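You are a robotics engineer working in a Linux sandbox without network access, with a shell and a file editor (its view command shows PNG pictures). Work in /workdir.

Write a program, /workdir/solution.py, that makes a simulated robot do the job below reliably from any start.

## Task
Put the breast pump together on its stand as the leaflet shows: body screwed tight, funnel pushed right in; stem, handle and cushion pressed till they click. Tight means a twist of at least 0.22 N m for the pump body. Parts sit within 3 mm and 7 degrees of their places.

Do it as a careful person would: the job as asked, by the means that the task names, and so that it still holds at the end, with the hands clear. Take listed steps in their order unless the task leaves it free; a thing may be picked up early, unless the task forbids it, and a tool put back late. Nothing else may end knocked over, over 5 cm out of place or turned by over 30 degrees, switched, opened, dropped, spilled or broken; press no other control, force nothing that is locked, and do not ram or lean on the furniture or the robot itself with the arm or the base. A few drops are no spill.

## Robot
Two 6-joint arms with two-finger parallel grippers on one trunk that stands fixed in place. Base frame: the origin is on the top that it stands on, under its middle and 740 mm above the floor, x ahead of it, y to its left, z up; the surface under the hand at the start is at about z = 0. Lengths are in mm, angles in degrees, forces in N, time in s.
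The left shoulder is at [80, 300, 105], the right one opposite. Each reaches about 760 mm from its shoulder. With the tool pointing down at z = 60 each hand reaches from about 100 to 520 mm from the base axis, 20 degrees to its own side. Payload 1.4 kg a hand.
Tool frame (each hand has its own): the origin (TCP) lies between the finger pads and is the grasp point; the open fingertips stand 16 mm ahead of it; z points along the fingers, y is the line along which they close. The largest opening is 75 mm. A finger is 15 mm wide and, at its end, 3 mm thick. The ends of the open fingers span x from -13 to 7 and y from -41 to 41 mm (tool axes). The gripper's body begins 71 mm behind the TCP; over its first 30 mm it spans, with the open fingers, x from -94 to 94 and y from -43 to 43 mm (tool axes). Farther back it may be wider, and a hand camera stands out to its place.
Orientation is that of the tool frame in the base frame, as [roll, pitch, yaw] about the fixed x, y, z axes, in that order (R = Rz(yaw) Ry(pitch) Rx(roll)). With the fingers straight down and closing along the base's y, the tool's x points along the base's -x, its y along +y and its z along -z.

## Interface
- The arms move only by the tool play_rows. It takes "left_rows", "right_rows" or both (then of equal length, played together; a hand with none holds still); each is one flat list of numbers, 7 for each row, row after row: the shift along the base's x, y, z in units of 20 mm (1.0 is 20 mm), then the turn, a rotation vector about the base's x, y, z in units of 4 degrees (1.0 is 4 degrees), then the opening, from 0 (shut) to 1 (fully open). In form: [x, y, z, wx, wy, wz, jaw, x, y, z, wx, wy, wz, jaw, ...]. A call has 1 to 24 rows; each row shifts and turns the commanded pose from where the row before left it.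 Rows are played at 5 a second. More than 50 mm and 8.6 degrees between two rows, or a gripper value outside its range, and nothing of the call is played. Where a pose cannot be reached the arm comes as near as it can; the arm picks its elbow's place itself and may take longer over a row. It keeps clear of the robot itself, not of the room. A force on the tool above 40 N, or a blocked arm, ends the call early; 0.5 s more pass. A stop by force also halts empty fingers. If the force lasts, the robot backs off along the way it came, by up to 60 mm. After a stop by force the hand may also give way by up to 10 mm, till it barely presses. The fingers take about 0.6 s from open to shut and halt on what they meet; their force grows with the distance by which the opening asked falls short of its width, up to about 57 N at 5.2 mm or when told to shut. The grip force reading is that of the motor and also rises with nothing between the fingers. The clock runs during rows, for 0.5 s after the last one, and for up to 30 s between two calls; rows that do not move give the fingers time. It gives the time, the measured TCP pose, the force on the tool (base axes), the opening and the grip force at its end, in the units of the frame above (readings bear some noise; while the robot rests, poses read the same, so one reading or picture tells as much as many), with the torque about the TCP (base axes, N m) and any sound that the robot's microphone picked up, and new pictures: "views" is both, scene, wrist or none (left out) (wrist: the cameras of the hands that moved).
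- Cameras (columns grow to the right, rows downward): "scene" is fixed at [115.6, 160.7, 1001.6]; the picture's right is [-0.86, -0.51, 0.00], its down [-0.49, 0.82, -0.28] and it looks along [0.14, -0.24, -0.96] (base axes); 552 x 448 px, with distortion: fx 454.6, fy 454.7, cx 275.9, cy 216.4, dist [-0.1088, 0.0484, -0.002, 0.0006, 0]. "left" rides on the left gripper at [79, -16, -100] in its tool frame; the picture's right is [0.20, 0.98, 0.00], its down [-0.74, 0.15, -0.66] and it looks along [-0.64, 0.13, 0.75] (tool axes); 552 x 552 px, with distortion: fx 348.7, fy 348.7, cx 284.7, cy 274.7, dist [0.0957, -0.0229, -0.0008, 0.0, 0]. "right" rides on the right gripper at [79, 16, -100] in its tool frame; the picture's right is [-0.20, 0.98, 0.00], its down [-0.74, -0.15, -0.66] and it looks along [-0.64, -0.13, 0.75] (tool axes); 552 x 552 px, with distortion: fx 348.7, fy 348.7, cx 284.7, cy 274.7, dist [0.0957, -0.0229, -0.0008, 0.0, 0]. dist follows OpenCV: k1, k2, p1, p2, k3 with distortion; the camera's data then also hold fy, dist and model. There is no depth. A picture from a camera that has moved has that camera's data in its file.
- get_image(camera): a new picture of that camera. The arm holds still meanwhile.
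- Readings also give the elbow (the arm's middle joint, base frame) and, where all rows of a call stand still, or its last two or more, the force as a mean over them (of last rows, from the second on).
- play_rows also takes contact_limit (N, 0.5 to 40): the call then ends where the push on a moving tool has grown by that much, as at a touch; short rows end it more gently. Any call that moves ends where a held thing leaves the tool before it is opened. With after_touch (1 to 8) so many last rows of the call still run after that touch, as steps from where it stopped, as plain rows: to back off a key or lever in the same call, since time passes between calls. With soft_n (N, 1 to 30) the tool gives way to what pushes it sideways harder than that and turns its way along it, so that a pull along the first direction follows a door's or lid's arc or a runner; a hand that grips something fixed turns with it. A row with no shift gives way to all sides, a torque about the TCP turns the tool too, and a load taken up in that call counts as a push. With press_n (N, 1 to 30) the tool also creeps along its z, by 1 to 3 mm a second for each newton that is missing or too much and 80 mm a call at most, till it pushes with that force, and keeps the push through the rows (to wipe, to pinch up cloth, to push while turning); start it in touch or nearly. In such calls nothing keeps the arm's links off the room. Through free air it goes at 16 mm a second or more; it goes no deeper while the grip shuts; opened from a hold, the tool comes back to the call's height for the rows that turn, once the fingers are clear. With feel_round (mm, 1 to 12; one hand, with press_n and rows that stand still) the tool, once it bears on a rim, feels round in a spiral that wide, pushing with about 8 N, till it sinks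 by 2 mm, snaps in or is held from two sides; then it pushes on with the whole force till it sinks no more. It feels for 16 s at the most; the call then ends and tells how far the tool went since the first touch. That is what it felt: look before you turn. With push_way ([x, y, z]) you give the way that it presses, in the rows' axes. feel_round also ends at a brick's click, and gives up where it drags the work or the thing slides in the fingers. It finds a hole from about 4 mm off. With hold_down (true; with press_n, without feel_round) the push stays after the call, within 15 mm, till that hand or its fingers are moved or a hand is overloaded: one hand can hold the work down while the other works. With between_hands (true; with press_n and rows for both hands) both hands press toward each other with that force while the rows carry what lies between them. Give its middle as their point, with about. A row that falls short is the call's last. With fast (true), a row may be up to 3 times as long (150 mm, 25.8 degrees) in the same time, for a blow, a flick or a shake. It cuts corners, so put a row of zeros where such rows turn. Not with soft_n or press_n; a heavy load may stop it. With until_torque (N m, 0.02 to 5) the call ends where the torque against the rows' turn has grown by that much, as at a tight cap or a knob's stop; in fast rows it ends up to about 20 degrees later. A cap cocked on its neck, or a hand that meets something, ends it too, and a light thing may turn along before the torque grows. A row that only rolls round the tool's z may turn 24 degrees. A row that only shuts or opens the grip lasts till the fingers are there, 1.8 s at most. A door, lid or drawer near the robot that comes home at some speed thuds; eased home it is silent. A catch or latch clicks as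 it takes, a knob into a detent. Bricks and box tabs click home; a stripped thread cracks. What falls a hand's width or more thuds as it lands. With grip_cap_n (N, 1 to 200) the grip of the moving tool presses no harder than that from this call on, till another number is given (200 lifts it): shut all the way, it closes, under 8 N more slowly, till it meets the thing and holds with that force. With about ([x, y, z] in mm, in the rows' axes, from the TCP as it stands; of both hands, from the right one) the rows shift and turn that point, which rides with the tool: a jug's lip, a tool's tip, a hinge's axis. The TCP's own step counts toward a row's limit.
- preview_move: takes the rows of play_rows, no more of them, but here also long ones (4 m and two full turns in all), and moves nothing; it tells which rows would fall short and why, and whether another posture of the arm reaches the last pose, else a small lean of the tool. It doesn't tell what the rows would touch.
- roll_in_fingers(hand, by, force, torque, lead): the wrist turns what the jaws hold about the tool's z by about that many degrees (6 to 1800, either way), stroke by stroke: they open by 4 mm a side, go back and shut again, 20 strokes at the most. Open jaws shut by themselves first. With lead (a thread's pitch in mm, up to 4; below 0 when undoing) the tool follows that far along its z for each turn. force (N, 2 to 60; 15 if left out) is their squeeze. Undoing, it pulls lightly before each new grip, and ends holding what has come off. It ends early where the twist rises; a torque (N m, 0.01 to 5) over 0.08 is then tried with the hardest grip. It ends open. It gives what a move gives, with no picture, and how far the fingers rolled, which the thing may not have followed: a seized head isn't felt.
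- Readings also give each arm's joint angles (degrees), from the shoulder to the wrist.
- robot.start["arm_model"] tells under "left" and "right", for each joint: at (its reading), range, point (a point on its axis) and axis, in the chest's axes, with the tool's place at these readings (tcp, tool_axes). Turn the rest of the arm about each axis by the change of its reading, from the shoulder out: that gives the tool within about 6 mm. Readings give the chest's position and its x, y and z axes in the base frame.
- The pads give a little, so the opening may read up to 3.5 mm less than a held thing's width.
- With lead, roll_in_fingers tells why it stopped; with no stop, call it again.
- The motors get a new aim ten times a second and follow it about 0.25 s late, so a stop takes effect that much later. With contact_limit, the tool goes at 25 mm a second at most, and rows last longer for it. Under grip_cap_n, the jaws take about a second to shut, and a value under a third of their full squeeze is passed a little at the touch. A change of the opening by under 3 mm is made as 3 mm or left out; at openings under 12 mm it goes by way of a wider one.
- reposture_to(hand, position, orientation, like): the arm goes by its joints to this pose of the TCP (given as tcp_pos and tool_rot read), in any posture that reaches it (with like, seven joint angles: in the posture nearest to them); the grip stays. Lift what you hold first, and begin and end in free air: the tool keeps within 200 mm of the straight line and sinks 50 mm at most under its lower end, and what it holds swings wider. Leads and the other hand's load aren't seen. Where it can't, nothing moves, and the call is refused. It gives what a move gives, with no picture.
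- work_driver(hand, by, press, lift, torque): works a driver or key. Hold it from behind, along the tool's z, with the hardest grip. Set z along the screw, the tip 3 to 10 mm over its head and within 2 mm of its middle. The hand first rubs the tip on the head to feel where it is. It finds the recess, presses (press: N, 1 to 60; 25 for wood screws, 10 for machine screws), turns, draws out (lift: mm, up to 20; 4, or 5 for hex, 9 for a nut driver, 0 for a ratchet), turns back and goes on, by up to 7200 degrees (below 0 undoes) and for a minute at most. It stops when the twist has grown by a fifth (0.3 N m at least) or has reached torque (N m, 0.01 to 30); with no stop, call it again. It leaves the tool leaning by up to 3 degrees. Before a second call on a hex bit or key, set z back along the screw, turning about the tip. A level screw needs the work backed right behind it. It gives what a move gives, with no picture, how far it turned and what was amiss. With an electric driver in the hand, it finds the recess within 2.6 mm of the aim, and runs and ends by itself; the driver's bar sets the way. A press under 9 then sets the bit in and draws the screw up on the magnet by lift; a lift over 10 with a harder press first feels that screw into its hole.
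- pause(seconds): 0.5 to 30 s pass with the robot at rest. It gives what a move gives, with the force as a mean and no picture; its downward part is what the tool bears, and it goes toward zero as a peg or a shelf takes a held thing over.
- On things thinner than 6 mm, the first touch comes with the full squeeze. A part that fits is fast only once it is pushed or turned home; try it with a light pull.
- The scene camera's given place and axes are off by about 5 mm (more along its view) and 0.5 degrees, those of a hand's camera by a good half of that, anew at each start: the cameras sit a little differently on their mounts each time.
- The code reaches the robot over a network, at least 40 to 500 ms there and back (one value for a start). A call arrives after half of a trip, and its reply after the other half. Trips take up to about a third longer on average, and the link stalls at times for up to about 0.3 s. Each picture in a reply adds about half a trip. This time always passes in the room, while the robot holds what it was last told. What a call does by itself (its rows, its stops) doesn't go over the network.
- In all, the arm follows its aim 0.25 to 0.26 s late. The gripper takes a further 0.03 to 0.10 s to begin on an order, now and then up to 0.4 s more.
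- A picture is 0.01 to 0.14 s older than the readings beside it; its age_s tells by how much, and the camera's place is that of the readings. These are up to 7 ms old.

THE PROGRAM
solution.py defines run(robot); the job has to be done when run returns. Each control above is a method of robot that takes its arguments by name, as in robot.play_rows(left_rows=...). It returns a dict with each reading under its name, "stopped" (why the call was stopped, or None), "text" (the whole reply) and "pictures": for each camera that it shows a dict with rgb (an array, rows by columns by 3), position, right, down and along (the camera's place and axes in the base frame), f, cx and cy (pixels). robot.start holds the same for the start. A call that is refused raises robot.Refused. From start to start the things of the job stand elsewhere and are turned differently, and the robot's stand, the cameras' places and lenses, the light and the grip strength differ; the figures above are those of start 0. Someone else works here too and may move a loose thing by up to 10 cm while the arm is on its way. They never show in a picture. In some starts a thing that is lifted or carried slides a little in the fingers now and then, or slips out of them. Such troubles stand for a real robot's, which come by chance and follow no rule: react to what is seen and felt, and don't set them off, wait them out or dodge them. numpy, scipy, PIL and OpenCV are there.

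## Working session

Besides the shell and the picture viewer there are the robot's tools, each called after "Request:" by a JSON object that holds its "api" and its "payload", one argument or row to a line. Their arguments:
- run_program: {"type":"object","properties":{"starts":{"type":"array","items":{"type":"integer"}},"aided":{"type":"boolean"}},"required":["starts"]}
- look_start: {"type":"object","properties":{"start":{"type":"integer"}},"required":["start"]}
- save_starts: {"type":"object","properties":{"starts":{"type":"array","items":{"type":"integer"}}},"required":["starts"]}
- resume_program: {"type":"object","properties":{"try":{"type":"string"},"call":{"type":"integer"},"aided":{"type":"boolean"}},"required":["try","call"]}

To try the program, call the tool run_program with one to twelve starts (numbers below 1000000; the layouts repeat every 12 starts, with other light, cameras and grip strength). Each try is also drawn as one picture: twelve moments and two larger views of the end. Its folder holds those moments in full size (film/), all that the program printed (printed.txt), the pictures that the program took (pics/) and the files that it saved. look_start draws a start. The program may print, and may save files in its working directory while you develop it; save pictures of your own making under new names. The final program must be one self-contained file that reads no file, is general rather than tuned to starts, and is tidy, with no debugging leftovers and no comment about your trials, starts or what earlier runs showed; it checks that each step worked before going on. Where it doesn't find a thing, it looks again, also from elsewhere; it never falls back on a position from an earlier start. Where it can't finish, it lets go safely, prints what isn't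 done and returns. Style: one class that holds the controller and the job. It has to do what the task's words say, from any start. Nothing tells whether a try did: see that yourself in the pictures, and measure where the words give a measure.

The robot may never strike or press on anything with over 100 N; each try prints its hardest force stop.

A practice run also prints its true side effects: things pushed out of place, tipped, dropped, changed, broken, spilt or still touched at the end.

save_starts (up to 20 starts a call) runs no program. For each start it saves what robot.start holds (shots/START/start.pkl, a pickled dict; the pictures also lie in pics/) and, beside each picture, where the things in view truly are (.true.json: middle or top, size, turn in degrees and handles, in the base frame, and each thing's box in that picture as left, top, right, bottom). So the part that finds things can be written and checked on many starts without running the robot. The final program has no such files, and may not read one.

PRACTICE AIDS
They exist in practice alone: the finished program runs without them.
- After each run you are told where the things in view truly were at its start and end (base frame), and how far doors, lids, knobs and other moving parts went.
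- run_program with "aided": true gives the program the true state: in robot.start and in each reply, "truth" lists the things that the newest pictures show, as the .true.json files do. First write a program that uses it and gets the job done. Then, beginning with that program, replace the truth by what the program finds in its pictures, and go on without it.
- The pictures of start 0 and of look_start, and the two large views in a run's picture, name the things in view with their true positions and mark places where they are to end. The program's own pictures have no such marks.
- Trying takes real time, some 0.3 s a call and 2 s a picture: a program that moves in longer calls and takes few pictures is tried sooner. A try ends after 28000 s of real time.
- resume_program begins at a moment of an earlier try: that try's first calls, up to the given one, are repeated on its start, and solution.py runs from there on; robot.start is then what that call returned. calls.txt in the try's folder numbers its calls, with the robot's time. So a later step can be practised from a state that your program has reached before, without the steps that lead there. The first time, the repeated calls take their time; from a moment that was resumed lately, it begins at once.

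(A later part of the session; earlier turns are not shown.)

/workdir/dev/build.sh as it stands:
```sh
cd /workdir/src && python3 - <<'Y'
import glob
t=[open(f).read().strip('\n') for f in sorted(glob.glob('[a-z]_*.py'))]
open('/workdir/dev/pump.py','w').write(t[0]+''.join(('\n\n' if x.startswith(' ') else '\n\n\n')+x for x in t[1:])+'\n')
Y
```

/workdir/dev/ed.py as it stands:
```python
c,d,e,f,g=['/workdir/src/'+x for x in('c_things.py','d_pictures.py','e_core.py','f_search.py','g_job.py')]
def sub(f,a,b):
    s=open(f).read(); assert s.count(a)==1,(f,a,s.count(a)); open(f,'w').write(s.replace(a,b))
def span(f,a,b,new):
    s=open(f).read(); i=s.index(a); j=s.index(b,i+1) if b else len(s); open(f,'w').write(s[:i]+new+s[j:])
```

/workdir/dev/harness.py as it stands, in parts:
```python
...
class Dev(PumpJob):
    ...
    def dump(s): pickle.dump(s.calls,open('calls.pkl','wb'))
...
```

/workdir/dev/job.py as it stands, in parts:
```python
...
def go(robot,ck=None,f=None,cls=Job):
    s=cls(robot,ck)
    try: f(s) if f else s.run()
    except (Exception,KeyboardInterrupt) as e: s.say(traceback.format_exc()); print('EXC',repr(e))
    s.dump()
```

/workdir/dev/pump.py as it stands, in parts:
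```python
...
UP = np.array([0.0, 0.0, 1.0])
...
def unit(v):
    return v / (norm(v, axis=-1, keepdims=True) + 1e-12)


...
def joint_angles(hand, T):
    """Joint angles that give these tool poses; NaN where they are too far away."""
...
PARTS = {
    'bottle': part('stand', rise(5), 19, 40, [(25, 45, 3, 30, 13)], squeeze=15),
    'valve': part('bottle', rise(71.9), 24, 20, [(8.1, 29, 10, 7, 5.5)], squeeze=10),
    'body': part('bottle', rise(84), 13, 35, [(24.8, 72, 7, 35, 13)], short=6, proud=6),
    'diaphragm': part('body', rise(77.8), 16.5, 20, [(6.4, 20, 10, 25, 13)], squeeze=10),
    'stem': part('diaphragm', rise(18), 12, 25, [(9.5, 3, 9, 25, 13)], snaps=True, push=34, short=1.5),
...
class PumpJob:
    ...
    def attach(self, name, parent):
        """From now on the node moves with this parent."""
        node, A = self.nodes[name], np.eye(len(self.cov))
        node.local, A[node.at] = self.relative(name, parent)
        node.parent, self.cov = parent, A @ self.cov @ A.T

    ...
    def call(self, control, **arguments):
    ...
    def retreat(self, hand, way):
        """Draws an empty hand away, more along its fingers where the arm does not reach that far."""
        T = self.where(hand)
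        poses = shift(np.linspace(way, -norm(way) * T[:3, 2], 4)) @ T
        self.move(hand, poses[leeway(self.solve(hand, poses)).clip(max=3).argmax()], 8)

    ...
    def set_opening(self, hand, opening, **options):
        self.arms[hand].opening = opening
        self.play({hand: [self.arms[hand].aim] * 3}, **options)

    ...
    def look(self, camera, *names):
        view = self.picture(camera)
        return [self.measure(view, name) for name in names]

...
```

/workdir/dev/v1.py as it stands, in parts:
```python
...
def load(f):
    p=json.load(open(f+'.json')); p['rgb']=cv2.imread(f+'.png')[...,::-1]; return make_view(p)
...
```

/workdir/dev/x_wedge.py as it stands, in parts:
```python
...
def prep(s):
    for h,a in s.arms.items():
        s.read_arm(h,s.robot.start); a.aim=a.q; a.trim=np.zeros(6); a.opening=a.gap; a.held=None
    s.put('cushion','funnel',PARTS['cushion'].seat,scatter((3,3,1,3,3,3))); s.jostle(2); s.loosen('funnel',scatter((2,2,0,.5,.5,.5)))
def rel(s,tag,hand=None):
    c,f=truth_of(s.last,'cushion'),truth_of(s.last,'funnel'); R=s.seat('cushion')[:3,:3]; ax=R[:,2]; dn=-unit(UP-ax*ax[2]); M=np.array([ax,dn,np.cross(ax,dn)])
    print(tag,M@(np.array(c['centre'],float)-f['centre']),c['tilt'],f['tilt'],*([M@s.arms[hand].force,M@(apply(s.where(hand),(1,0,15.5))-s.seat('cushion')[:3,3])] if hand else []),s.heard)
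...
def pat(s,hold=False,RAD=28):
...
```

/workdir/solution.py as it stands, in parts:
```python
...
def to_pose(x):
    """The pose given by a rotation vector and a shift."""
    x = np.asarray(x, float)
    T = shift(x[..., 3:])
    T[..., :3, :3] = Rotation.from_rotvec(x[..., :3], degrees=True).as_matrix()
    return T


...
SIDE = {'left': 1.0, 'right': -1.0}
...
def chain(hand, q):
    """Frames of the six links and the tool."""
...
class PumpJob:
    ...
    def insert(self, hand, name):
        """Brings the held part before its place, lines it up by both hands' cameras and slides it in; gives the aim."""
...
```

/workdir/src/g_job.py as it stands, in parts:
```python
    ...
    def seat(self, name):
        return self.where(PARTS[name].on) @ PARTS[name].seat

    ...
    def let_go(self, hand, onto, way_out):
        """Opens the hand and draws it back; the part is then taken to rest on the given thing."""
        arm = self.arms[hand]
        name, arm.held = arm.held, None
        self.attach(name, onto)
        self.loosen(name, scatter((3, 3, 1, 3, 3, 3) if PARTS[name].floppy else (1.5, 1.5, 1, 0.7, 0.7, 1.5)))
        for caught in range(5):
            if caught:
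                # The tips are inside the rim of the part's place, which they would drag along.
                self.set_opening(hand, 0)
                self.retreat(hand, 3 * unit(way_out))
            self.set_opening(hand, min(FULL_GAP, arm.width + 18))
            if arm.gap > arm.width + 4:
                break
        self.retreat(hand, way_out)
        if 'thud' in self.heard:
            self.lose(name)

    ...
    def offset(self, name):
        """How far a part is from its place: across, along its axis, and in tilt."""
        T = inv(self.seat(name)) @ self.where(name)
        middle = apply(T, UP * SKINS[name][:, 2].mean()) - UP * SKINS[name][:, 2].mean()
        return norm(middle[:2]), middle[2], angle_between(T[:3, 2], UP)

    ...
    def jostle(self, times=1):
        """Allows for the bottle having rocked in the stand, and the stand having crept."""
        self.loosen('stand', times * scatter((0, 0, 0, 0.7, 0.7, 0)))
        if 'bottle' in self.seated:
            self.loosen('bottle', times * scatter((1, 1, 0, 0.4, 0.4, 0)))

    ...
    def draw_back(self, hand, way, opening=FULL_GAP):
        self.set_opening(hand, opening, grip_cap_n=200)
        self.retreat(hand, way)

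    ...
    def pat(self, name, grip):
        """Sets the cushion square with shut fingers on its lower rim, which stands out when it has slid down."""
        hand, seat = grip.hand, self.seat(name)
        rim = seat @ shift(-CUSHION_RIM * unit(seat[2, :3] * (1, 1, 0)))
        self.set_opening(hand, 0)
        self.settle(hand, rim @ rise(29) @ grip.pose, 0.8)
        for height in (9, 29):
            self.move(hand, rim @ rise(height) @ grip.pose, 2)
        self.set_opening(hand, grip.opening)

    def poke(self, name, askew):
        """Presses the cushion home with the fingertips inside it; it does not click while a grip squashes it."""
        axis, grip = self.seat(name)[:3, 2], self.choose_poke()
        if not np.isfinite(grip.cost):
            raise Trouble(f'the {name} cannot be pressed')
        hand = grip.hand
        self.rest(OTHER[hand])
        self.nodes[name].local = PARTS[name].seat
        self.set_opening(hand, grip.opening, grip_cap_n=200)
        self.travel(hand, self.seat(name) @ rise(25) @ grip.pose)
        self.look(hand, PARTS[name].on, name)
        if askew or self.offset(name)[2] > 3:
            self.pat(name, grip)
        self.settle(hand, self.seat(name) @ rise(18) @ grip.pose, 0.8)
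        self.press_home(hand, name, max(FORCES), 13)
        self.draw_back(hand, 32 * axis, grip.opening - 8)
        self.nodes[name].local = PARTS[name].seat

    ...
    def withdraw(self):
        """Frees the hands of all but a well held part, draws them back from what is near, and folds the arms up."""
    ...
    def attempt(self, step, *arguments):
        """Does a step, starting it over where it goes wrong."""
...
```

```bash
cd /workdir; cat src/c_things.py; ls runs | tail -30; sed -n 485,505p runs/070_start13/calls.txt | cut -c1-260
```

```text
# ---------------------------------------------------------------- the things of the job

PORT = rise(39.9) @ ry(-54.8)
TRAY_FLOOR = 4.0
THREAD, TWIST, TIGHT = 830, 20, 0.36
SCREW_PUSH, FIRM_PUSH = 10, 26


def cup(outer, inner, height):
    return unseen(lathe([(inner, TRAY_FLOOR), (outer, TRAY_FLOOR), (outer, height), (inner, height)], 30))


def tray(*fixtures):
    rims = [moved(box(depth - 3, depth, width - 12, 0, 11), rz(angle))
            for angle, depth, width in ((0, 100, 110), (90, 110, 100), (180, 100, 110), (270, 110, 100))]
    corners = [unseen(moved(box(-7, 7, 7, 0, 11), shift((x, y, 0)))) for x in (-92, 92) for y in (-102, 102)]
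    return union(unseen(box(-97, 97, 107, 0, TRAY_FLOOR)), *rims, *corners,
                 *[moved(shape, shift((x, y, 0))) for x, y, shape in fixtures])


def above(shape, height):
    """The shape without its edges up to this height, which its shadow blurs."""
    return with_edges(shape, np.maximum(shape.a[:, 2], shape.b[:, 2]) > height)


SHAPES = {
    'stand': above(lathe([(0, 0), (46, 0), (46, 2.5), (44.5, 6.2), (31.6, 11.1), (29.2, 24), (26.4, 24), (26.4, 4.2),
                          (0, 4.2)]), 1),
    'bottle': lathe([(0, 0), (21.5, 0), (25, 2.9), (25, 69.6), (23, 81), (15.9, 81.4), (15.9, 96), (13.4, 96),
                     (13.4, 80), (0, 80)]),
    'valve': union(lathe([(0, 15), (9.2, 15), (12.9, 17.6), (12.9, 24.1), (16.5, 24.1), (16.5, 26.1), (8.1, 26.1),
                          (8.1, 35.8), (6.9, 37), (3.9, 37), (3.9, 26.1), (0, 26.1)]),
                   unseen(lathe([(0, 0), (4.5, 0), (8.9, 15), (0, 15)]))),
    'body': union(lathe([(0, 16), (17.2, 16), (17.2, 0), (21.6, 0), (21.6, 13.4), (13.5, 28.6), (13.5, 63.9),
                         (24.8, 76.1), (24.8, 86.1), (21.6, 86.1), (21.6, 93), (20.6, 94), (17.2, 94), (17.2, 76.5),
                         (0, 76.5)]),
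                  moved(lathe([(0, 8.5), (14.7, 8.5), (14.7, 53.2), (11.8, 53.2), (11.8, 24), (0, 24)]), PORT),
                  box(20, 29.5, 5.5, 72.6, 85)),
    'diaphragm': lathe([(0, 0), (13.5, 0), (16.9, 4), (16.9, 16.5), (20.5, 16.5), (20.5, 18.5), (6.4, 18.5),
                        (6.4, 28.8), (5.3, 30), (0, 30)]),
    'stem': lathe([(0, 12), (6.7, 12), (6.7, 0), (9.5, 0), (9.5, 15.5), (4, 18.5), (4, 27.6), (6.1, 28.8), (6.1, 31.8),
                   (5.2, 33), (0, 33)]),
    'handle': union(lathe([(21.8, 0), (24.5, 0), (24.5, 10.7), (22.3, 16.6), (19.5, 19.8), (12.4, 21.8), (9.9, 21.8),
                           (9.9, 19), (21.8, 9)]),
                    bar((22.5, 12.6), (43.6, 5.4), 6.3, 9.4), bar((41.7, 8), (57.7, -20.3), 5.7, 9.4),
                    bar((57.7, -20.3), (65.1, -80.8), 5.7, 9.4)),
    'funnel': lathe([(8.2, 0), (10.7, 0), (10.7, 25.5), (13.2, 25.5), (13.2, 47.6), (29.8, 67.1), (29.8, 70),
                     (26.8, 70), (10.6, 47.5), (10.6, 27.4), (8.2, 27.4)]),
    'cushion': lathe([(8, 0), (10, 0), (27.5, 21.1), (29.5, 21.1), (29.5, 27.4), (29.2, 29), (24.5, 29), (8, 3)]),
    'grey tray': tray((2, -51, cup(16, 12, 31)), (-34, 45, cup(7.2, 0, 18))),
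    'blue tray': tray((-52, 5, cup(14.3, 11.5, 18.5)), (-2, 68, cup(7.7, 0, 106)), (50, -8, cup(7.2, 0, 16))),
    'leaflet': moved(union(prism([(-95, 1), (-92, 0), (60, 260), (57, 261)], 210),
                           unseen(prism([(-90, 0), (96, 0), (60, 255)], 200))), rz(90)),
}
SKINS = {name: skin(shape) for name, shape in SHAPES.items()}
BULKS = {**SKINS, 'handle': SKINS['handle'][SKINS['handle'][:, 0] < 25]}


def attitude(name, turned=EYE, yaws=(0,), tilt=1.0):
    """A way in which a thing may rest on the table, with the yaws that look different and how sure its pose is."""
    pose = rise(max(0, -apply(turned, SHAPES[name].a)[:, 2].min())) @ turned
    return Record(pose=pose, yaws=np.array(yaws), odds=1 if turned is EYE else 0.92,
                  spread=(tilt, tilt, 10, 15, 15, 1 + tilt / 4))


ROUND = range(0, 360, 20)
LOPSIDED = ('body', 'handle')
UPRIGHT = {name: attitude(name, yaws=ROUND if name in LOPSIDED else (0,)) for name in SHAPES}
UPRIGHT['leaflet'] = attitude('leaflet', yaws=range(-110, -69, 5))
# The tilts, and for lopsided parts the spins, at which a part comes to rest when it has fallen.
RESTS = {'bottle': [(90, 0)], 'valve': [(30, 0), (62, 0), (132, 0)], 'body': [(88, 103), (88, -103), (84, 0), (180, 0)],
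         'diaphragm': [(74, 0), (143, 0)], 'stem': [(90, 0)], 'funnel': [(74, 0), (180, 0)],
         'handle': [(43, 180), (92, 74), (92, -74), (119, 0), (157, 0)], 'cushion': [(20, 0), (47, 0), (180, 0)]}
FALLEN = {name: [attitude(name, ry(tilt) @ rz(spin), ROUND if np.ptp(SKINS[name]) > 60 else range(0, 360, 30), 10)
                 for tilt, spin in rests] for name, rests in RESTS.items()}
TRAYS = {'grey tray': {'bottle': (60, 55, 4), 'body': (-34, 45, 4)},
         'blue tray': {'funnel': (-52, 5, 4), 'handle': (-2.5, 68, 86), 'cushion': (50, -8, 4), 'stem': (5, -72, 4)}}
UPRIGHT.update({name: attitude(name, yaws=range(0, 90, 5)) for name in TRAYS})
ON_TRAY = scatter((0.5, 0.5, 4, 2, 2, 0.7))
TABLE = np.stack(np.meshgrid(np.arange(40, 600, 8), np.arange(-620, 640, 8), 0.0), -1).reshape(-1, 3)
FAR_SIDE = np.stack(np.meshgrid(np.arange(440, 720, 20), np.arange(-360, 420, 20), 0.0), -1).reshape(-1, 3)
LOOKOUTS = np.array([(x, y, 0.0) for x in (280, 130, 420) for y in (300, -280, 20, 520, -500)])
LEAST_MERIT = {'grey tray': 0.28, 'blue tray': 0.28, 'leaflet': 0.7}
TABLE_TINT = np.array([-0.05, -0.07], np.float32)
TINTS = {'stand': (0.15, 0.31), 'handle': (0.15, 0.31), 'valve': (0.09, -0.56), 'diaphragm': (-0.22, 0),
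         'cushion': (0.28, 0.04), 'blue tray': (-0.15, 0.12)}


def part(on, seat, depth, lift, bands, squeeze=200, floppy=False, keyed=False, snaps=False, push=0, short=0, proud=0):
    return Record(**locals())


# For each part, in the leaflet's order: what it goes on, its pose there, how deep it goes in, how far it is lifted at
# first, and the round bands it may be held by (radius, lowest height for the fingers, place on the pads, best lean of
# the tool, room beside the open fingers). A soft part bears only so much squeeze. A part is first set down short of
# its place, and then may need a push; a threaded one stands proud till it is turned.
PARTS = {
    'bottle': part('stand', rise(5), 19, 40, [(25, 45, 3, 30, 13)], squeeze=15),
    'valve': part('bottle', rise(71.9), 24, 20, [(8.1, 29, 10, 7, 5.5)], squeeze=10),
    'body': part('bottle', rise(84), 13, 35, [(24.8, 72, 7, 35, 13)], short=6, proud=6),
    'diaphragm': part('body', rise(77.8), 16.5, 20, [(6.4, 20, 10, 25, 13)], squeeze=10),
    'stem': part('diaphragm', rise(18), 12, 25, [(9.5, 3, 9, 25, 13)], snaps=True, push=34, short=1.5),
    'handle': part('body', rise(86.1), 12, 25, [(24.5, 1, 9, 25, 13)], keyed=True, snaps=True, push=34, short=1.5),
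    'funnel': part('body', PORT @ rise(27.8), 26, 20, [(29.8, 60, 8, 0, 13)], push=26, short=18),
    'cushion': part('funnel', rise(49.5), 13, 20, [(29.5, 19.5, 10, 0, 13)], squeeze=9, floppy=True, snaps=True,
                    short=6),
}
SPINS = np.arange(0, 360, 10)
FORCES = (4, 4, 4, 8, 12, 16, 19, 22, 24, 26, 28, 30, 32, 34)


def grips_of(name, bands, leans=range(-42, 85, 7), pinch=False):
    """Tool poses in a part's frame, a row for each band and lean and a column for each spin, with their costs.

    A grip comes down along the part's axis; a pinch comes along the fingers and has the band's height in its middle.
    """
    rows, sink = [], PARTS[name].proud / 3
    for radius, lowest, pad, best, play in bands:
        middle = (np.interp(pad, FINGER[:, 0], FINGER[:, 1]) + np.interp(pad, FINGER[:, 0], FINGER[:, 2])) / 2
        opening = min(FULL_GAP, 2 * (radius + play))
        for lean in leans:
            T = aimed(0, lean) @ shift((-middle, 0, -pad))
            tip = 0 if pinch else apply(T, [(6.4, 0, 15.5), (-4.1, 0, 15.5), (-14.5, 0, 6.5)])[:, 2].min()
            T = rz(SPINS) @ rise(lowest - tip) @ T
            room = np.full(len(SPINS), np.inf)
            for gap, back in [(2 * radius + 2, 0), (2 * radius + 2, -sink)] + [(opening, h) for h in (0, 8, 16)]:
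                balls = np.r_[hand_balls('left', gap), CAMERA_BALLS]
                centres = apply(T @ rise(-back) if pinch else rise(back) @ T, balls[:, :3])
                away = distance(SHAPES[name].solids, centres.reshape(-1, 3))
                room = np.minimum(room, (away.reshape(len(SPINS), -1) - balls[:, 3]).min(1))
            if room.max() > 0:
                cost = 0 if best is None else ((lean - best) / 25) ** 2
                rows.append((T, np.where(room > 0, cost, np.inf), [2 * radius], [opening]))
    poses, costs, widths, openings = (np.array(column) for column in zip(*rows))
    return Record(pose=poses, cost=costs, width=widths, opening=openings)


GRIPS = {name: grips_of(name, part.bands) for name, part in PARTS.items()}
SKIRT_GRIPS = grips_of('body', [(21.6, 2, 9, 70, 9)])
SIDE_HOLD = grips_of('bottle', [(25, 62, 12, None, 13)], (-74, -70, -65, -60, 65, 70, 74))

# The radius, height and place on the pads at which a fallen part can be pinched from any side.
WAISTS = {'bottle': (25, 45, 3), 'valve': (16.5, 25, 10), 'body': (21.6, 8, 9), 'diaphragm': (20.5, 17.5, 10),
          'stem': (9.5, 9, 9), 'handle': (24.5, 6, 9), 'funnel': (13.2, 38, 9), 'cushion': (29.5, 22.5, 13)}

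# Half-open fingertips inside the cushion's cone, which centres them.
POKE_LEANS = np.arange(0, 43, 7)[:, None]
POKE = Record(pose=rz(SPINS) @ shift((-3.9, 0, 16)) @ aimed(0, POKE_LEANS) @ shift((-4.9, 0, -14.2)),
              cost=((POKE_LEANS - 14) / 25) ** 2, width=33.0 + 0 * POKE_LEANS, opening=33.0 + 0 * POKE_LEANS)
CUSHION_RIM = 28
NUDGES = shift([(0, 0, 0), (0, 0, 0), (1.2, 0, 0), (-1.2, 0, 0), (0, 1.2, 0), (0, -1.2, 0)])
TRIES = 6
ROCKERS = ('bottle', 'funnel')  # these sit loosely in their places
ROCKING = (8, 0, 3)  # how far across, along and in tilt the bottle's top may be from where it was last seen


def brace(way):
    """The force on the cap that balances a newton pushed into the port this way."""
    return way * (-0.68, -0.68, 0.6)
061_start98
061_start99
062_start102
063_start102
064_start102
065_start106
065_start107
065_start108
065_start109
065_start110
065_start111
065_start112
065_start113
065_start114
065_start115
065_start116
065_start117
066_start12
066_start13
066_start14
066_start16
066_start17
066_start22
067_start22
068_start22
069_start22
070_start13
071_start13
072_start13
073_start13
485 793.0 s get_image
486 794.3 s play_rows
487 796.2 s play_rows
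488 796.4 s get_image
489 797.0 s get_image
490 799.3 s play_rows
491 800.4 s play_rows
492 801.5 s play_rows
493 802.5 s play_rows
494 803.6 s play_rows
495 804.7 s play_rows
496 805.8 s play_rows
497 806.9 s play_rows
498 813.1 s play_rows
499 814.2 s play_rows
500 820.5 s play_rows
501 821.5 s play_rows
502 827.8 s play_rows
503 828.9 s play_rows
504 835.2 s play_rows
505 836.3 s play_rows
```

```bash
cd /workdir; cat dev/harness.py; cat dev/aims.py; ls runs/070_start13 runs/072_start13 runs/066_start13| head -80; cat runs/072_start13/printed.txt | cut -c1-200
```

```text
import sys, pickle, time, os, traceback
sys.path.insert(0,'/workdir/dev')
import pump
from pump import *
np.set_printoptions(precision=1,suppress=True,linewidth=200)
NAME={'stand':'pump stand','bottle':'milk collecting bottle','body':'pump body','valve':'duckbill valve','diaphragm':'pump diaphragm','stem':'pull stem','funnel':'pump funnel','cushion':'funnel cushion','handle':'pump handle','grey tray':'grey drying tray','blue tray':'blue drying tray','leaflet':'breast pump leaflet'}
MID={'stand':(0,0,12),'bottle':(0,0,48),'body':(-10.8,0,47),'valve':(0,0,18.5),'diaphragm':(0,0,15),'stem':(0,0,16.5),'funnel':(0,0,35),'cushion':(0,0,14.5),'handle':(22.5,0,-30),'grey tray':(0,0,15.5),'blue tray':(0,0,53),'leaflet':(0,0,132.5)}
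def truth_of(L,name):
    for t in L.get('truth',[]) or []:
        if t['name']==NAME[name]: return t
def truepose(t,name):
    c=np.array(t['centre'],float); c[2]=t['foot_top_z'][0]+t['size'][2]/2
    return shift(c)@rz(t['yaw'])@shift(-np.array(MID[name]))
def draw(view,items,size=300,pad=15):
    ls=[outline(view,s,C,cv,step=1.5) for s,C,cv in items]
    px=np.concatenate([l.pixels for l in ls])
    if not len(px): return np.zeros((50,50,3),np.uint8)
    lo=np.maximum(px.min(0)-pad,0).astype(int); hi=(px.max(0)+pad).astype(int)
    crop=view.rgb[lo[1]:hi[1],lo[0]:hi[0]]; z=size/max(crop.shape[:2])
    im=cv2.resize(crop,None,fx=z,fy=z,interpolation=cv2.INTER_CUBIC)
    for j,l in enumerate(ls):
        for p in ((l.pixels-lo+.5)*z-.5).round().astype(int):
            if 0<=p[1]<im.shape[0] and 0<=p[0]<im.shape[1]: im[p[1],p[0]]=[(255,0,0),(0,0,255),(0,200,0)][j%3]
    return np.ascontiguousarray(im[::-1,::-1]) if view.rgb.shape[0]==552 else im
def tile(ims,path,width=1500):
    rows=[[]]; w=0
    for im in ims:
        if w+im.shape[1]>width and rows[-1]: rows.append([]); w=0
        rows[-1].append(im); w+=im.shape[1]
    W=max(sum(i.shape[1] for i in r) for r in rows); out=np.zeros((sum(max(i.shape[0] for i in r) for r in rows),W,3),np.uint8); y=0
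    for r in rows:
        x=0
        for i in r: out[y:y+i.shape[0],x:x+i.shape[1]]=i; x+=i.shape[1]
        y+=max(i.shape[0] for i in r)
    cv2.imwrite(path,out[...,::-1])
_mv=pump.make_view
def make_view(p):
    v=_mv(p); v.rgb=np.asarray(p['rgb']); return v
pump.make_view=make_view
class Dev(PumpJob):
    verbose=False
    def __init__(s,robot,ck=None):
        s.n=0; s.last=robot.start; s.out=open('log.txt','w',buffering=1); s.calls=[('start',{},s.strip(robot.start))]; s.truth={}
        s.note(robot.start); os.makedirs('fits',exist_ok=True)
        if ck: s.__dict__.update(pickle.load(open(ck,'rb'))); s.robot=robot
        else: super().__init__(robot)
    def strip(s,L): return {k:({c:{a:b for a,b in p.items() if a!='rgb'} for c,p in v.items()} if k=='pictures' else v) for k,v in L.items()}
    def note(s,L):
        for n in NAME:
            t=truth_of(L,n)
            if t: s.truth[n]=t
    def say(s,*a): print(f'[{s.n}]',*a,file=s.out)
    def ck(s,tag=''):
        pickle.dump({k:v for k,v in s.__dict__.items() if k not in('robot','out','last','calls')},open(f'ck{s.n}.pkl','wb')); s.say('CHECKPOINT',tag,'cpu',round(time.process_time()))
    def dump(s): pickle.dump(s.calls,open('calls.pkl','wb'))
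    def call(s,control,**a):
        s.n+=1; L=s.last=super().call(control,**a); s.calls.append((control,a,s.strip(L))); s.note(L)
        extra=[l for l in L['text'].split('\n') if l.strip() and not l.startswith(('time','left_','right_','chest','left joints','right joints','stops so far'))] if control!='get_image' else []
        if extra or L['stopped']: s.say('  !',control,L['stopped'],extra)
        return L
    def tr(s,name):
        t=truth_of(s.last,name)
        if not t: return ''
        T=s.where(name); return f"true {t['centre']} z{t['foot_top_z']} t{t['tilt']} y{t['yaw']:.0f} err {apply(T,MID[name])-t['centre']} t{angle_between(T[:3,2],UP):.1f} y{heading(T[:3,0]):.0f}"
    def brief(s,name):
        t=truth_of(s.last,name)
        return f"e{apply(s.where(name),MID[name])-t['centre']} t{t['tilt']}" if t else ''
    def fit(s,view,name,*a,**k):
        C=s.relative(name,view.camera)[0]; f=super().fit(view,name,*a,**k)
        if f is None: s.say('   ',view.camera[:5],name,'hidden'); return f
        m=SKINS[name].mean(0); d0,d1=norm(apply(C,m)),norm(apply(f.pose,m))
        s.say('   ',view.camera[:5],name,f'q{f.quality:.2f} s{f.shown:.2f} sur{f.surprise:.0f}',to_vector(inv(C)@f.pose),f'd{d0:.0f} r{d1-d0:.1f}',s.brief(name))
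        im=draw(view,[(s.shape(name),f.pose,s.cover(view,name))]); cv2.putText(im,f'{s.n} {name[:5]} {f.quality:.2f}',(2,12),0,.45,(255,255,0)); cv2.imwrite(f'fits/{s.n:03d}_{name.replace(" ","")}.png',im[...,::-1])
        return f
    def take_in(s,view,name,fit):
        super().take_in(view,name,fit); t=s.tr(name)
        if t and s.verbose: s.say('        ',t)
    def seed(s):
        for n,t in s.truth.items():
            loose=(.15,.15,5 if n in('body','handle','grey tray','blue tray','leaflet') else .5,4,4,.5)
            s.put(n,None,truepose(t,n),scatter(loose))
import sys,pickle,glob; sys.path.insert(0,'/workdir/dev')
from harness import *
np.set_printoptions(precision=2)
def pose(L,h): return to_pose(np.r_[Rotation.from_euler('xyz',L[h+'_tool_rot'],degrees=True).as_rotvec(degrees=True),L[h+'_tcp_pos']])
run,ck,h=sys.argv[1:4]; rng=[tuple(map(int,x.split('-'))) for x in sys.argv[4:]]
c=pickle.load(open(glob.glob(f'runs/{run}*/calls.pkl')[0],'rb')); st=pickle.load(open('runs/'+ck,'rb')); aim=chain(h,st['arms'][h].aim)[-1]; n=st['n']
for ctl,a,L in c[1:]:
    n+=1
    if ctl!='play_rows' or h+'_rows' not in a: continue
    R=np.reshape(a[h+'_rows'],(-1,7))
    for r in R:
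        T=aim.copy(); T[:3,:3]=Rotation.from_rotvec(r[3:6]*4,degrees=True).as_matrix()@T[:3,:3]; T[:3,3]+=r[:3]*20; aim=T
    q=joint_angles(h,pose(L,h)); qa=joint_angles(h,aim)
    if any(lo<=n<=hi for lo,hi in rng): print(n,len(R),'F',L[h+'_ft_force'],'lag',qa-q)
    if any(lo<=n<=hi for lo,hi in rng):
        links=chain(h,q); s=SIDE[h]; F=np.array(L[h+'_ft_force']); M=np.array(L[h+'_wrist_torque']); p=links[-1,:3,3]
        f=lambda F,M: np.array([sg*l[:3,ax]@(np.cross(p-l[:3,3],F)/1000+M) for l,ax,sg in zip(links,(2,1,1,1,2,0),(-s,1,1,1,s,-s))])
        print('      tau',-f(F,M),'per 10N',-f(10*UP,np.zeros(3)))
runs/066_start13:
calls.pkl
calls.txt
ck123.pkl
ck272.pkl
ck276.pkl
ck311.pkl
ck34.pkl
ck346.pkl
ck388.pkl
ck444.pkl
ck461.pkl
ck51.pkl
ck85.pkl
film
film.png
fits
log.txt
pics
printed.txt
solution.py

runs/070_start13:
calls.pkl
calls.txt
ck545.pkl
ck565.pkl
film
film.png
fits
log.txt
pics
printed.txt
solution.py

runs/072_start13:
calls.pkl
calls.txt
film
film.png
fits
log.txt
pics
printed.txt
solution.py
let go [35.6 11.  -5.9] 54 62 
trouble: the cushion has got away
trouble: the cushion is not where it was
trouble: the right arm was stopped on its way
trouble: the right arm was stopped on its way
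trouble: the right arm was stopped on its way
trouble: the right arm was stopped on its way
EXC Trouble('the right arm was stopped on its way')
```

```bash
cd /workdir; cat runs/072_start13/solution.py; python3 - <<'E'
import sys,pickle; sys.path.insert(0,'/workdir/dev')
from harness import *
def pose(L,h): return to_pose(np.r_[Rotation.from_euler('xyz',L[h+'_tool_rot'],degrees=True).as_rotvec(degrees=True),L[h+'_tcp_pos']])
c=pickle.load(open('runs/070_start13/calls.pkl','rb')); st=pickle.load(open('runs/066_start13/ck461.pkl','rb'))
aims={h:chain(h,st['arms'][h].aim)[-1] for h in SIDE}; n=461
for ctl,a,L in c[1:42]:
    n+=1
    if ctl!='play_rows': continue
    for h in SIDE:
        if h+'_rows' not in a: continue
        R=np.reshape(a[h+'_rows'],(-1,7)); aim=aims[h]
        for r in R:
            T=aim.copy(); T[:3,:3]=Rotation.from_rotvec(r[3:6]*4,degrees=True).as_matrix()@T[:3,:3]; T[:3,3]+=r[:3]*20; aim=T
        aims[h]=aim
        print(n,h,len(R),L['stopped'],'aim-p',(aim-pose(L,h))[:3,3],'F',L[h+'_ft_force'],'gap',L[h+'_finger_gap'],R[-1,6],a.get('grip_cap_n'))
    if n==497: pickle.dump(aims,open('dev/aims497.pkl','wb'))
E
sed -n 1,60p runs/070_start13/log.txt | cut -c1-170 | tail -32
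```

```text
import sys; sys.path.insert(0,'/workdir/dev')
from x_wedge import *
def run(robot): go(robot, ck='/workdir/runs/066_start13/ck461.pkl', f=jam)
463 right 19 None aim-p [-0.7  0.5  0.4] F [-0.9, -1.3, -1.3] gap 0.0 0.0 None
464 right 12 None aim-p [-1.4  0.9  1.2] F [1.1, 1.2, 0.2] gap 0.0 0.0 None
466 right 10 None aim-p [-1.8  0.3  1.1] F [-0.3, -0.1, 0.8] gap 74.9 1.0 None
468 right 6 None aim-p [-0.5  0.2  0.7] F [-2.7, -0.5, -0.7] gap 74.9 1.0 None
470 right 2 None aim-p [-0.5 -0.3  0.8] F [-2.7, -0.2, -1.2] gap 74.9 1.0 None
471 right 4 None aim-p [-0.6 -0.1  0.3] F [0.0, 0.5, 0.5] gap 74.9 1.0 None
473 right 2 None aim-p [-0.9 -0.3  0.5] F [-0.6, 0.4, 0.7] gap 74.9 1.0 None
474 right 4 None aim-p [-0.4  0.   0.8] F [0.2, -0.4, -0.3] gap 45.9 0.0 9
475 right 13 None aim-p [-1.7 -0.   2.2] F [0.5, 0.8, -1.2] gap 41.0 0.0 None
477 right 18 None aim-p [-0.6 -0.   2. ] F [-1.1, -0.8, 0.5] gap 41.0 0.0 None
479 left 20 None aim-p [-0.4 -2.5  3.5] F [1.0, -2.4, 1.2] gap 74.6 1.0 None
481 right 2 None aim-p [-0.4  0.1  2.1] F [0.0, -1.0, 1.1] gap 41.0 0.0 None
482 right 2 None aim-p [-0.2  0.5  2.3] F [-1.3, -1.0, -1.5] gap 41.0 0.0 None
483 right 2 None aim-p [-0.6 -0.2  1.7] F [-1.0, -1.4, -1.7] gap 41.0 0.0 None
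486 right 2 None aim-p [-0.7  0.1  1.3] F [1.6, -0.4, 1.5] gap 41.0 0.0 None
487 right 6 None aim-p [-1.1  0.1  1.6] F [1.0, -1.8, 1.8] gap 41.0 0.0 None
490 right 5 None aim-p [-1.4  0.2  1. ] F [0.4, -0.3, 2.1] gap 41.2 0.0 None
491 right 2 None aim-p [-1.6 -0.1 -1.6] F [0.5, -2.5, 5.6] gap 41.2 0.0 None
492 right 2 None aim-p [-3.2 -2.  -3.8] F [-2.1, -3.8, 4.0] gap 41.2 0.0 None
493 right 2 None aim-p [-4.2 -2.7 -5.4] F [-1.4, -2.4, 7.0] gap 41.2 0.0 None
494 right 2 None aim-p [-5.4 -3.3 -6.7] F [-1.7, -1.2, 5.4] gap 41.2 0.0 None
495 right 2 None aim-p [-5.3 -4.4 -7.7] F [0.0, -2.7, 7.1] gap 41.2 0.0 None
496 right 2 None aim-p [-5.3 -4.3 -7.8] F [-3.3, -3.2, 3.7] gap 41.2 0.0 None
497 right 2 None aim-p [-5.2 -4.2 -7.1] F [-1.6, -1.5, 5.6] gap 41.0 0.0 None
498 right 4 None aim-p [-5.7 -4.6 -7.5] F [-2.7, -1.5, 5.7] gap 48.6 1.0 None
499 right 2 None aim-p [-6.4 -3.9 -6.7] F [-0.9, -0.4, 2.2] gap 48.6 1.0 None
500 right 4 None aim-p [-6.9 -3.5 -6.4] F [-0.6, 0.0, 2.7] gap 48.6 0.9466666666666667 None
501 right 2 None aim-p [-6.4 -4.3 -6.4] F [-1.9, 0.1, 1.8] gap 48.6 0.9466666666666667 None
502 right 4 None aim-p [-5.4 -4.9 -6.4] F [-0.6, 0.2, 1.2] gap 48.7 1.0 None
[484]     right funnel q0.51 s0.45 sur0 [-0.2 -0.6 -0.6 -0.1 -1.6  2.1] d180 r-2.6 e[ 4.3  2.  -0.9] t57
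[484]     right cushion q0.63 s0.87 sur4 [ 0.9 -0.4  0.6  0.8  0.7 -0.2] d146 r0.5 e[ 5.2  2.  -0.8] t54
[485]     left  body q0.72 s0.47 sur4 [-0.   0.1 -0.2 -1.2 -0.5 -0.6] d225 r0.6 e[ 3.4  1.7 -0.4] t0
[485]     left  funnel q0.62 s0.74 sur3 [ 0.4  0.5 -0.3 -1.1  0.1  0.5] d219 r-0.6 e[ 4.2  2.  -0.9] t57
[485]     left  cushion q0.49 s0.56 sur2 [ 0.3  0.6 -0.1  0.5  0.4  0.1] d222 r-0.2 e[ 5.3  2.3 -0.7] t54
[488]     right body q0.75 s0.37 sur0 [ 0.   0.1  0.1  0.9 -0.  -0. ] d228 r1.0 e[ 3.2  1.5 -0.4] t0
[488]     right funnel q0.56 s0.41 sur1 [ 0.2  0.  -0.  -0.2 -0.9  1.2] d171 r-1.6 e[ 4.3  2.4 -0.7] t57
[488]     right cushion q0.67 s0.87 sur4 [ 1.  -0.2  0.7  0.5  0.6 -0.2] d147 r0.4 e[ 5.2  3.  -0.9] t54
[489]     left  body q0.70 s0.46 sur1 [-0.   0.1 -0.  -0.6 -0.6 -0.4] d225 r0.7 e[ 3.1  1.6 -0.4] t0
[489]     left  funnel q0.77 s0.63 sur2 [ 0.3  0.5 -0.3 -1.   0.5 -0.1] d219 r-0.6 e[ 3.5  1.7 -0.9] t57
[489]     left  cushion q0.45 s0.45 sur2 [-0.2  0.9 -0.1  0.1  0.1  0.1] d221 r-0.1 e[ 5.2  3.1 -0.9] t54
[489]     left  cushion q0.56 s0.45 sur0 [-1.2  2.4 -0.1 -0.5 -0.3  0.5] d221 r0.0 e[ 5.2  3.1 -0.9] t54
[489] in cushion 6 [1.4 5.9 2.4] F [ 1.  -1.8  1.8] gap 41.0
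[510]     right funnel q0.25 s0.22 sur6 [-0.9 -0.1  0.1 -1.   0.9  0.6] d175 r0.4 e[16.6 14.8 -1.9] t52
[510]     right funnel q0.35 s0.31 sur5 [-4.7 -3.1 -0.1 -0.9  0.2  0.5] d175 r1.9 e[16.6 14.8 -1.9] t52
[510]     right funnel q0.39 s0.42 sur3 [-4.3 -1.4  0.9 -2.6 -2.5  6.8] d175 r-5.1 e[16.6 14.8 -1.9] t52
[510]     right cushion q0.29 s0.90 sur5 [ 0.9  0.3  0.3 -5.1  4.7  2.4] d158 r0.8 e[ 13.9  18.  -10.7] t72
[510]     right cushion q0.29 s0.82 sur5 [-2.4  1.4 -0.1 -3.   8.8 -2.8] d158 r8.2 e[ 13.9  18.  -10.7] t72
[510]     right cushion q0.30 s0.81 sur1 [-2.4  1.5  0.6 -2.9  9.4 -3.6] d158 r9.2 e[ 13.9  18.  -10.7] t72
[515] GRASP handle left cost 1.4 lean 56 
[517]     left  handle q0.38 s0.55 sur11 [ 0.2  0.8 -1.4  0.2  2.1  0.3] d135 r-1.0 e[ 7.5 13.  -0.8] t3
[517]     left  handle q0.46 s0.49 sur28 [ 2.4  2.3 -3.6 -4.8  1.1  1.3] d135 r3.8 e[ 7.5 13.  -0.8] t3
[517]     left  handle q0.67 s0.48 sur3 [ 0.4  3.  -4.5 -8.9 -0.5  1.4] d135 r8.2 e[ 7.5 13.  -0.8] t3
[520]     left  handle q0.64 s0.68 sur4 [-0.5  1.3 -0.1 -0.4  1.   0.9] d128 r-0.2 e[ 3.3  3.2 -0.7] t3
[524]    gap 48.9
[526] F4 [-3.3 -6.2  6.2] off [-0.1  0.7  0.7] gap 35.1 | H [6.2 2.1 4.6] [ 0.2  0.6 -0.1]
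[527] F4 [-2.9 -4.9  5.5] off [-0.3  0.9  0.7] gap 35.1 | H [5.3 2.9 3.2] [ 0.2  0.6 -0.2]
[528] F4 [-3.6 -4.8  4.7] off [-0.4  1.   0.7] gap 35.1 | H [5.1 2.6 2.6] [ 0.1  0.5 -0.2]
[529] F8 [-6.5 -4.9  4.5] off [-0.2  0.6  0.2] gap 35.1 | H [5.5 2.8 5.4] [-0.3 -0.2 -0.5]
[530] F12 [-6.1 -8.7  5.7] off [-0.9  0.9 -0.3] gap 35.1 | H [2.3 5.1 5.6] [-1.4 -0.4 -1. ]
[531] F16 [-7.1 -7.9  9.3] off [-1.1  1.  -1. ] gap 35.1 | H [5.9 6.1 8.2] [-1.9 -1.1 -1.1]
[532] F19 [-6.7 -8.8  7.8] off [-0.9  1.7 -2.8] gap 35.1 | H [2.1 7.4 6.3] [-2.2 -2.1 -1.2]
```

```bash
cd /workdir; python3 - <<'E'
import sys; sys.path.insert(0,'dev')
from ed import *
sub(g,"""                self.set_opening(hand, 0)
                self.retreat(hand, 3 * unit(way_out))
""","""                self.set_opening(hand, 0)
                arm.trim = np.zeros(6)
                self.retreat(hand, 3 * unit(way_out) + 2 * UP)
""")
sub(g,"""        self.look(hand, PARTS[name].on, name)
        if askew or self.offset(name)[2] > 3:
            self.pat(name, grip)
""","""        seen = self.look(hand, PARTS[name].on, name)[1]
        if askew or not seen or self.offset(name)[2] > 3:
            self.pat(name, grip)
""")
sub(g,"""        self.set_opening(hand, grip.opening)

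    def poke""","""        self.set_opening(hand, grip.opening)
        self.jostle(4)
        self.look(hand, PARTS[name].on)

    def poke""")
E
sh dev/build.sh
cat >> dev/x_wedge.py <<'E'
def jam2(s):
    prep(s); aims=pickle.load(open('/workdir/dev/aims497.pkl','rb'))
    for h,a in s.arms.items(): a.aim=joint_angles(h,aims[h]); a.trim=np.clip(a.aim-a.q,-2,2)
    a=s.arms['right']; a.held='cushion'; a.width=59; a.opening=0; s.attach('cushion','right'); s.heard=''
    s.nodes['cushion'].known=True
    so=s.set_opening
    def spy(h,o,**k):
        so(h,o,**k); s.call('get_image',camera='scene'); rel(s,f'open {o:.0f} gap {s.arms[h].gap}',h)
    s.set_opening=spy
    s.let_go('right','funnel',s.seat('cushion')[:3,2]*30); del s.set_opening; s.call('get_image',camera='scene'); rel(s,'let go')
    s.poke('cushion',False); s.draw_back(s.holder,30*UP); s.holder=None
    s.attempt(s.mount,'cushion'); rel(s,'end'); s.attempt(s.straighten); s.withdraw()
E
cat > solution.py <<'E'
import sys; sys.path.insert(0,'/workdir/dev')
from x_wedge import *
def run(robot): go(robot, ck='/workdir/runs/066_start13/ck461.pkl', f=jam2)
E
grep -n "cushion" runs/06[01]_start*/log.txt | grep -v "  funnel" | grep -E "hidden|q0\.[0-3]" | head -20
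```

```text
runs/061_start102/log.txt:555:[720]     left  cushion q0.36 s0.92 sur30 [-0.7  0.   0.4  0.6  3.9  0.7] d154 r1.4 e[ 2.9 -8.7  1.2] t51
runs/061_start105/log.txt:418:[484]     right cushion hidden
runs/061_start105/log.txt:444:[497]     right cushion hidden
runs/061_start92/log.txt:434:[478]     right cushion hidden
runs/061_start97/log.txt:463:[581]     left  cushion q0.38 s0.60 sur0 [ 0.1  0.1  0.  -0.   0.  -0.3] d214 r-0.1 e[-0.   1.3 -1.5] t55
```

Request:
{"api": "resume_program", "payload": {
  "try": "070_start13",
  "call": 497,
  "aided": true
}}

```text
start 13: the program ran to its end; ended at 891 s after 53 calls; force stops 0; side effects: none; picture: runs/074_start13/film.png
truly, at the start (base frame, mm): pump stand middle [341.0, -38.0, 12.0], turned 69.0 degrees; milk collecting bottle middle [404.0, 177.0, 52.0], turned -92.0 degrees; duckbill valve middle [335.0, 228.0, 23.0], turned 166.0 degrees; pump diaphragm middle [244.0, -186.0, 15.0], turned 170.0 degrees; pump funnel middle [356.0, -290.0, 39.0], turned -91.0 degrees; pump body middle [397.0, 283.0, 51.0], turned -92.0 degrees; pull stem middle [278.0, -345.0, 21.0], turned -91.0 degrees; pump handle middle [417.0, -363.0, 56.0], turned -91.0 degrees; funnel cushion middle [341.0, -391.0, 19.0], turned -91.0 degrees; blue drying tray middle [350.0, -341.0, 53.0], turned -91.0 degrees; grey drying tray middle [351.0, 238.0, 16.0], turned -92.0 degrees; folded blue t-shirt middle [594.0, 344.0, 30.0], turned 91.0 degrees; folded grey t-shirt middle [598.0, 351.0, 10.0], turned 89.0 degrees; yellow whale t-shirt middle [604.0, -447.0, 33.0], its own corners (two of the hem, then the upper outer ends) [[692.0, -412.0, 13.0], [610.0, -407.0, 2.0], [527.0, -379.0, 4.0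], [639.0, -539.0, 1.0]], the middle of its top edge [523.0, -485.0, 6.0], 21% lying open; breast pump leaflet middle [616.0, -56.0, 133.0], turned -93.0 degrees
truly, at the end (base frame, mm): pump stand middle [342.0, -32.0, 12.0], turned 68.0 degrees; milk collecting bottle middle [342.0, -31.0, 53.0], turned 106.0 degrees; pump funnel middle [311.0, -74.0, 164.0], turned -38.0 degrees; pump body middle [336.0, -40.0, 136.0], turned 54.0 degrees; pull stem middle [343.0, -31.0, 202.0], turned -31.0 degrees; pump handle middle [356.0, -14.0, 145.0], turned 52.0 degrees; funnel cushion middle [296.0, -93.0, 180.0], turned -44.0 degrees; blue drying tray middle [352.0, -343.0, 53.0], turned -91.0 degrees; grey drying tray middle [351.0, 238.0, 16.0], turned -92.0 degrees; folded blue t-shirt middle [594.0, 344.0, 30.0], turned 91.0 degrees; folded grey t-shirt middle [598.0, 351.0, 10.0], turned 89.0 degrees; yellow whale t-shirt middle [604.0, -447.0, 33.0], its own corners (two of the hem, then the upper outer ends) [[692.0, -412.0, 13.0], [610.0, -407.0, 2.0], [527.0, -379.0, 4.0], [639.0, -539.0, 1.0]], the middle of its top edge [523.0, -485.0, 6.0], 21% lying open
open 75 gap 48.6 [31.   1.8  0.1] 58 58 [ 5.4 -4.6 -0.4] [17.   2.6 -2.3] 
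open 0 gap 43.4 [30.3  1.3 -0.5] 59 59 [ 2.3  1.2 -1.6] [17.   7.4 -1.2] 
open 75 gap 75.0 [31.7  4.7  0.4] 51 58 [-0.8 -1.3  0.5] [20.3  6.2  0.8] 
let go [31.7  4.7  0.4] 51 58 
end [29.  -0.  -1.5] 58 58 snap
```

```bash
cd /workdir; cut -c1-170 runs/074_start13/log.txt | head -50; cat dev/x_drop.py; cat runs/066_start14/solution.py; for n in 12 14 16 17 22; do echo == $n; cat runs/066_start$n/printed.txt | cut -c1-150; done
```

```text
[474]     right funnel q0.53 s0.38 sur2 [-0.3  1.8  0.8 -3.2 -0.7  0. ] d175 r-0.4 e[ 2.8 -0.1  0.5] t58
[474]     right cushion q0.63 s0.93 sur4 [-3.7 -4.  -0.   2.7 -6.4  3.5] d158 r-5.8 e[4.6 4.9 2.9] t51
[481]     right funnel q0.58 s0.35 sur0 [ 0.1 -0.6  0.1 -0.4 -0.5  0.1] d194 r-0.5 e[ 1.7 -0.9  0.4] t58
[483] GRASP handle left cost 1.4 lean 56 
[485]     left  handle q0.65 s0.56 sur8 [ 0.4  0.8 -1.3  4.1 -2.3  0.5] d132 r-2.0 e[-1.6 -0.2 -0.1] t0
[488]     left  handle q0.65 s0.72 sur6 [ 0.1  0.7 -1.   1.3  0.4  0.7] d130 r-1.2 e[ 2.   1.5 -0.4] t0
[490]    gap 48.7
[492] F4 [-0.2  0.7  0.3] off [-0.6  0.4 -1.5] gap 33.0 | H [-0.9  1.   1.2] [-1.4 -1.2 -0.3]
[493] F4 [ 0.   0.  -0.4] off [-0.6  0.4 -1.5] gap 33.0 | H [-1.6  1.1  1.2] [-1.4 -1.2 -0.2]
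[494] F4 [-0.6 -0.2  0.2] off [-0.6  0.4 -1.5] gap 33.0 | H [-1.1 -0.2  0.6] [-1.4 -1.3 -0.2]
[495] F8 [-0.9 -0.4  1.4] off [-0.8  1.  -3.6] gap 33.0 | H [2.5 0.7 3.2] [-2.4 -2.7 -0.1]
[496] F12 [-2.6 -2.7  2.9] off [-0.8  1.8 -4.5] gap 32.8 | H [0.3 1.4 1.5] [-3.1 -3.3 -0.1]
[497] F16 [-1.8 -4.6  4. ] off [ 0.8  3.3 -4.7] gap 32.8 | H [1.4 3.1 4. ] [-4.2 -5.  -0.4]
[498] F19 [-2.9 -6.8  6.2] off [ 1.4  4.4 -6.2] gap 32.5 | H [1.6 4.6 3.9] [-4.6 -5.2 -0.6]
[499] F22 [-5.8 -8.1  7.5] off [ 2.6  5.1 -7.1] gap 32.2 | H [4.2 5.7 6.9] [-5.4 -4.8 -0.8]
[500]   ! play_rows None ['heard: snap']
[500] F24 [ -7.5 -12.5   9.5] off [ 3.5  6.2 -7.7] gap 32.1 | H [5.8 8.5 9.2] [-5.8 -5.1 -0.8]
[506]     scene stand q0.59 s0.50 sur1 [ 0.   0.  -0.  -0.1  1.5  0.1] d1040 r-0.3 e[ 1.9 -0.7  0.5] t0
[506]     scene grey tray q0.58 s0.55 sur0 [-0.2 -0.1  0.1 -0.2  0.1 -0.6] d1048 r0.7 e[ 1.5  3.2 -1.4] t0
[506]     scene blue tray q0.53 s0.48 sur3 [ 0.5 -0.4 -0.1 -0.3  0.3  2.3] d1127 r-2.1 e[0.2 2.4 0.7] t0
[507]     right funnel q0.60 s0.40 sur3 [ 1.6 -0.7  0.1  0.2 -0.7  1.8] d188 r-2.6 e[4.1 1.7 0.8] t58
[507]     right cushion q0.65 s0.97 sur2 [ 1.4 -1.3  0.   0.1 -1.5  2.5] d168 r-3.2 e[ 3.5 -0.4  0.2] t58
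[507] PLACE cushion [True] [1.  1.4 1.3] true [296.0, -93.0, 180.0] z[143.0, 217.0] t58 y-44 err [ 1.9 -1.9  0.1] t57.1 y-43
[508]    TRUE stand [342.0, -32.0, 12.0] t0 y68 | bottle [342.0, -31.0, 53.0] t0 y106 | body [336.0, -40.0, 136.0] t0 y54 | stem [343.0, -31.0, 202.0] t0 y-31 | handle [3
[508] CHECKPOINT mount cushion cpu 3
[509]     scene stand q0.57 s0.48 sur0 [ 0.   0.  -0.  -0.2  1.1  0.1] d1040 r-0.3 e[ 1.9 -1.2  0.5] t0
[509]     scene grey tray q0.58 s0.55 sur0 [-0.1 -0.1  0.1 -0.2  0.1 -0.6] d1048 r0.6 e[ 1.5  3.2 -1.4] t0
[509]     scene blue tray q0.54 s0.48 sur2 [ 0.5 -0.3 -0.1 -0.3  0.3  2.2] d1127 r-2.0 e[0.2 2.4 0.7] t0
[512]     right body q0.75 s0.28 sur1 [ 0.6  0.3  0.   1.5 -0.5  0.1] d264 r1.8 e[ 0.7 -0.6 -0. ] t0
[512]     right stand q0.74 s0.76 sur0 [-0.   0.  -0.  -1.   0.5  0.2] d345 r-0.5 e[ 1.9 -0.9  0.5] t0
[512]     right bottle q0.48 s0.37 sur1 [-0.3  0.4 -0.2 -0.5 -0.6 -0.2] d313 r0.1 e[ 2.  -0.9  1. ] t0
[512]     right bottle q0.48 s0.37 sur0 [-0.3  0.5 -0.2 -0.6 -0.6 -0.2] d313 r0.1 e[ 2.  -0.9  1. ] t0
[512]     right bottle q0.48 s0.38 sur0 [-0.2  1.  -0.4 -1.6 -0.3 -0.1] d313 r0.5 e[ 2.  -0.9  1. ] t0
[512] PLACE bottle  [0.8 0.5 0.2] true [342.0, -31.0, 53.0] z[5.0, 101.0] t0 y106 err [ 1.8 -0.7  1. ] t0.3 y-121
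[513]    TRUE stand [342.0, -32.0, 12.0] t0 y68 | bottle [342.0, -31.0, 53.0] t0 y106 | body [336.0, -40.0, 136.0] t0 y54 | stem [343.0, -31.0, 202.0] t0 y-31 | handle [3
[513] CHECKPOINT straighten cpu 4
from job import *
STANDS=np.array([(407,-47),(341,-38),(357,-36),(223,-57),(298,152),(390,-48),(307,202),(265,183),(305,-36),(313,-48),(397,180),(415,212)])
class X(Job):
    todo=()
    def insert(s,hand,name):
        if name in s.todo:
            s.todo=[n for n in s.todo if n!=name]; rng=np.random.default_rng(s.n); T=s.where(hand); a,b=s.middle(name),s.middle('stand')
            for _ in range(30):
                d=(b-a)*(1,1,0)*rng.uniform(.35,.7)+UP*rng.uniform(30,80); P=shift(d)@T; q=s.solve(hand,P)
                if leeway(q)>3 and s.clearance(hand,q[None],75,laden=True)[0]>12 and norm((a+d-b)[:2])>75: break
            s.travel(hand,P); s.say('DROP',name,s.middle(name)); s.set_opening(hand,min(75,s.arms[hand].width+20)); s.set_opening(hand,0); s.show(name); s.ck('dropped '+name)
        return super().insert(hand,name)
    def lay_over(s,name):
        s.say('LAY',name,s.tr(name)); h=super().lay_over(name); s.show(name); return h
def start(robot,plan):
    k=norm(STANDS-truth_of(robot.start,'stand')['centre'][:2],axis=1).argmin(); X.todo=plan[k]; go(robot,cls=X)
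import sys; sys.path.insert(0,'/workdir/dev')
from x_drop import *
def run(robot): start(robot,{0:['bottle','stem','funnel'],1:['valve','handle','cushion'],2:['body','diaphragm','funnel'],4:['diaphragm','handle','cushion'],5:['bottle','body','stem'],10:['stem','handle','funnel']})
== 12
trouble: the bottle has got away
trouble: there is no way to grip the bottle
trouble: there is no way to grip the bottle
trouble: there is no way to grip the bottle
trouble: there is no way to grip the bottle
trouble: there is no way to grip the bottle
Stopped, since there is no way to grip the bottle. Not done: bottle in place, valve in place, body in place, body tight, port turned to the hands, dia
== 14
trouble: the body has got away
trouble: the diaphragm has got away
trouble: the funnel has got away
trouble: the funnel is not where it was
trouble: the body is not where it was
trouble: the stand is nowhere to be seen
trouble: the stand is nowhere to be seen
trouble: the stand is nowhere to be seen
Stopped, since the stand is nowhere to be seen. Not done: funnel in place, cushion in place, pump upright
== 16
trouble: the diaphragm has got away
trouble: the right arm cannot reach that far
trouble: the cushion has got away
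trouble: the cushion is not home
== 17
trouble: the bottle has got away
trouble: the body has got away
trouble: the body is not where it was
trouble: the body is not where it was
trouble: the body is not where it was
trouble: the body is not where it was
trouble: there is no way to grip the body
Stopped, since there is no way to grip the body. Not done: body in place, body tight, port turned to the hands, diaphragm in place, stem in place, han
== 22
trouble: the stem has got away
trouble: the handle has got away
trouble: the right arm cannot reach that far
trouble: the cushion is not home
trouble: the cushion is not home
trouble: the cushion has got away
trouble: the cushion is not where it was
trouble: the handle is not where it was
trouble: the cushion has got away
Stopped, since the cushion has got away. Not done: cushion in place, pump upright
```

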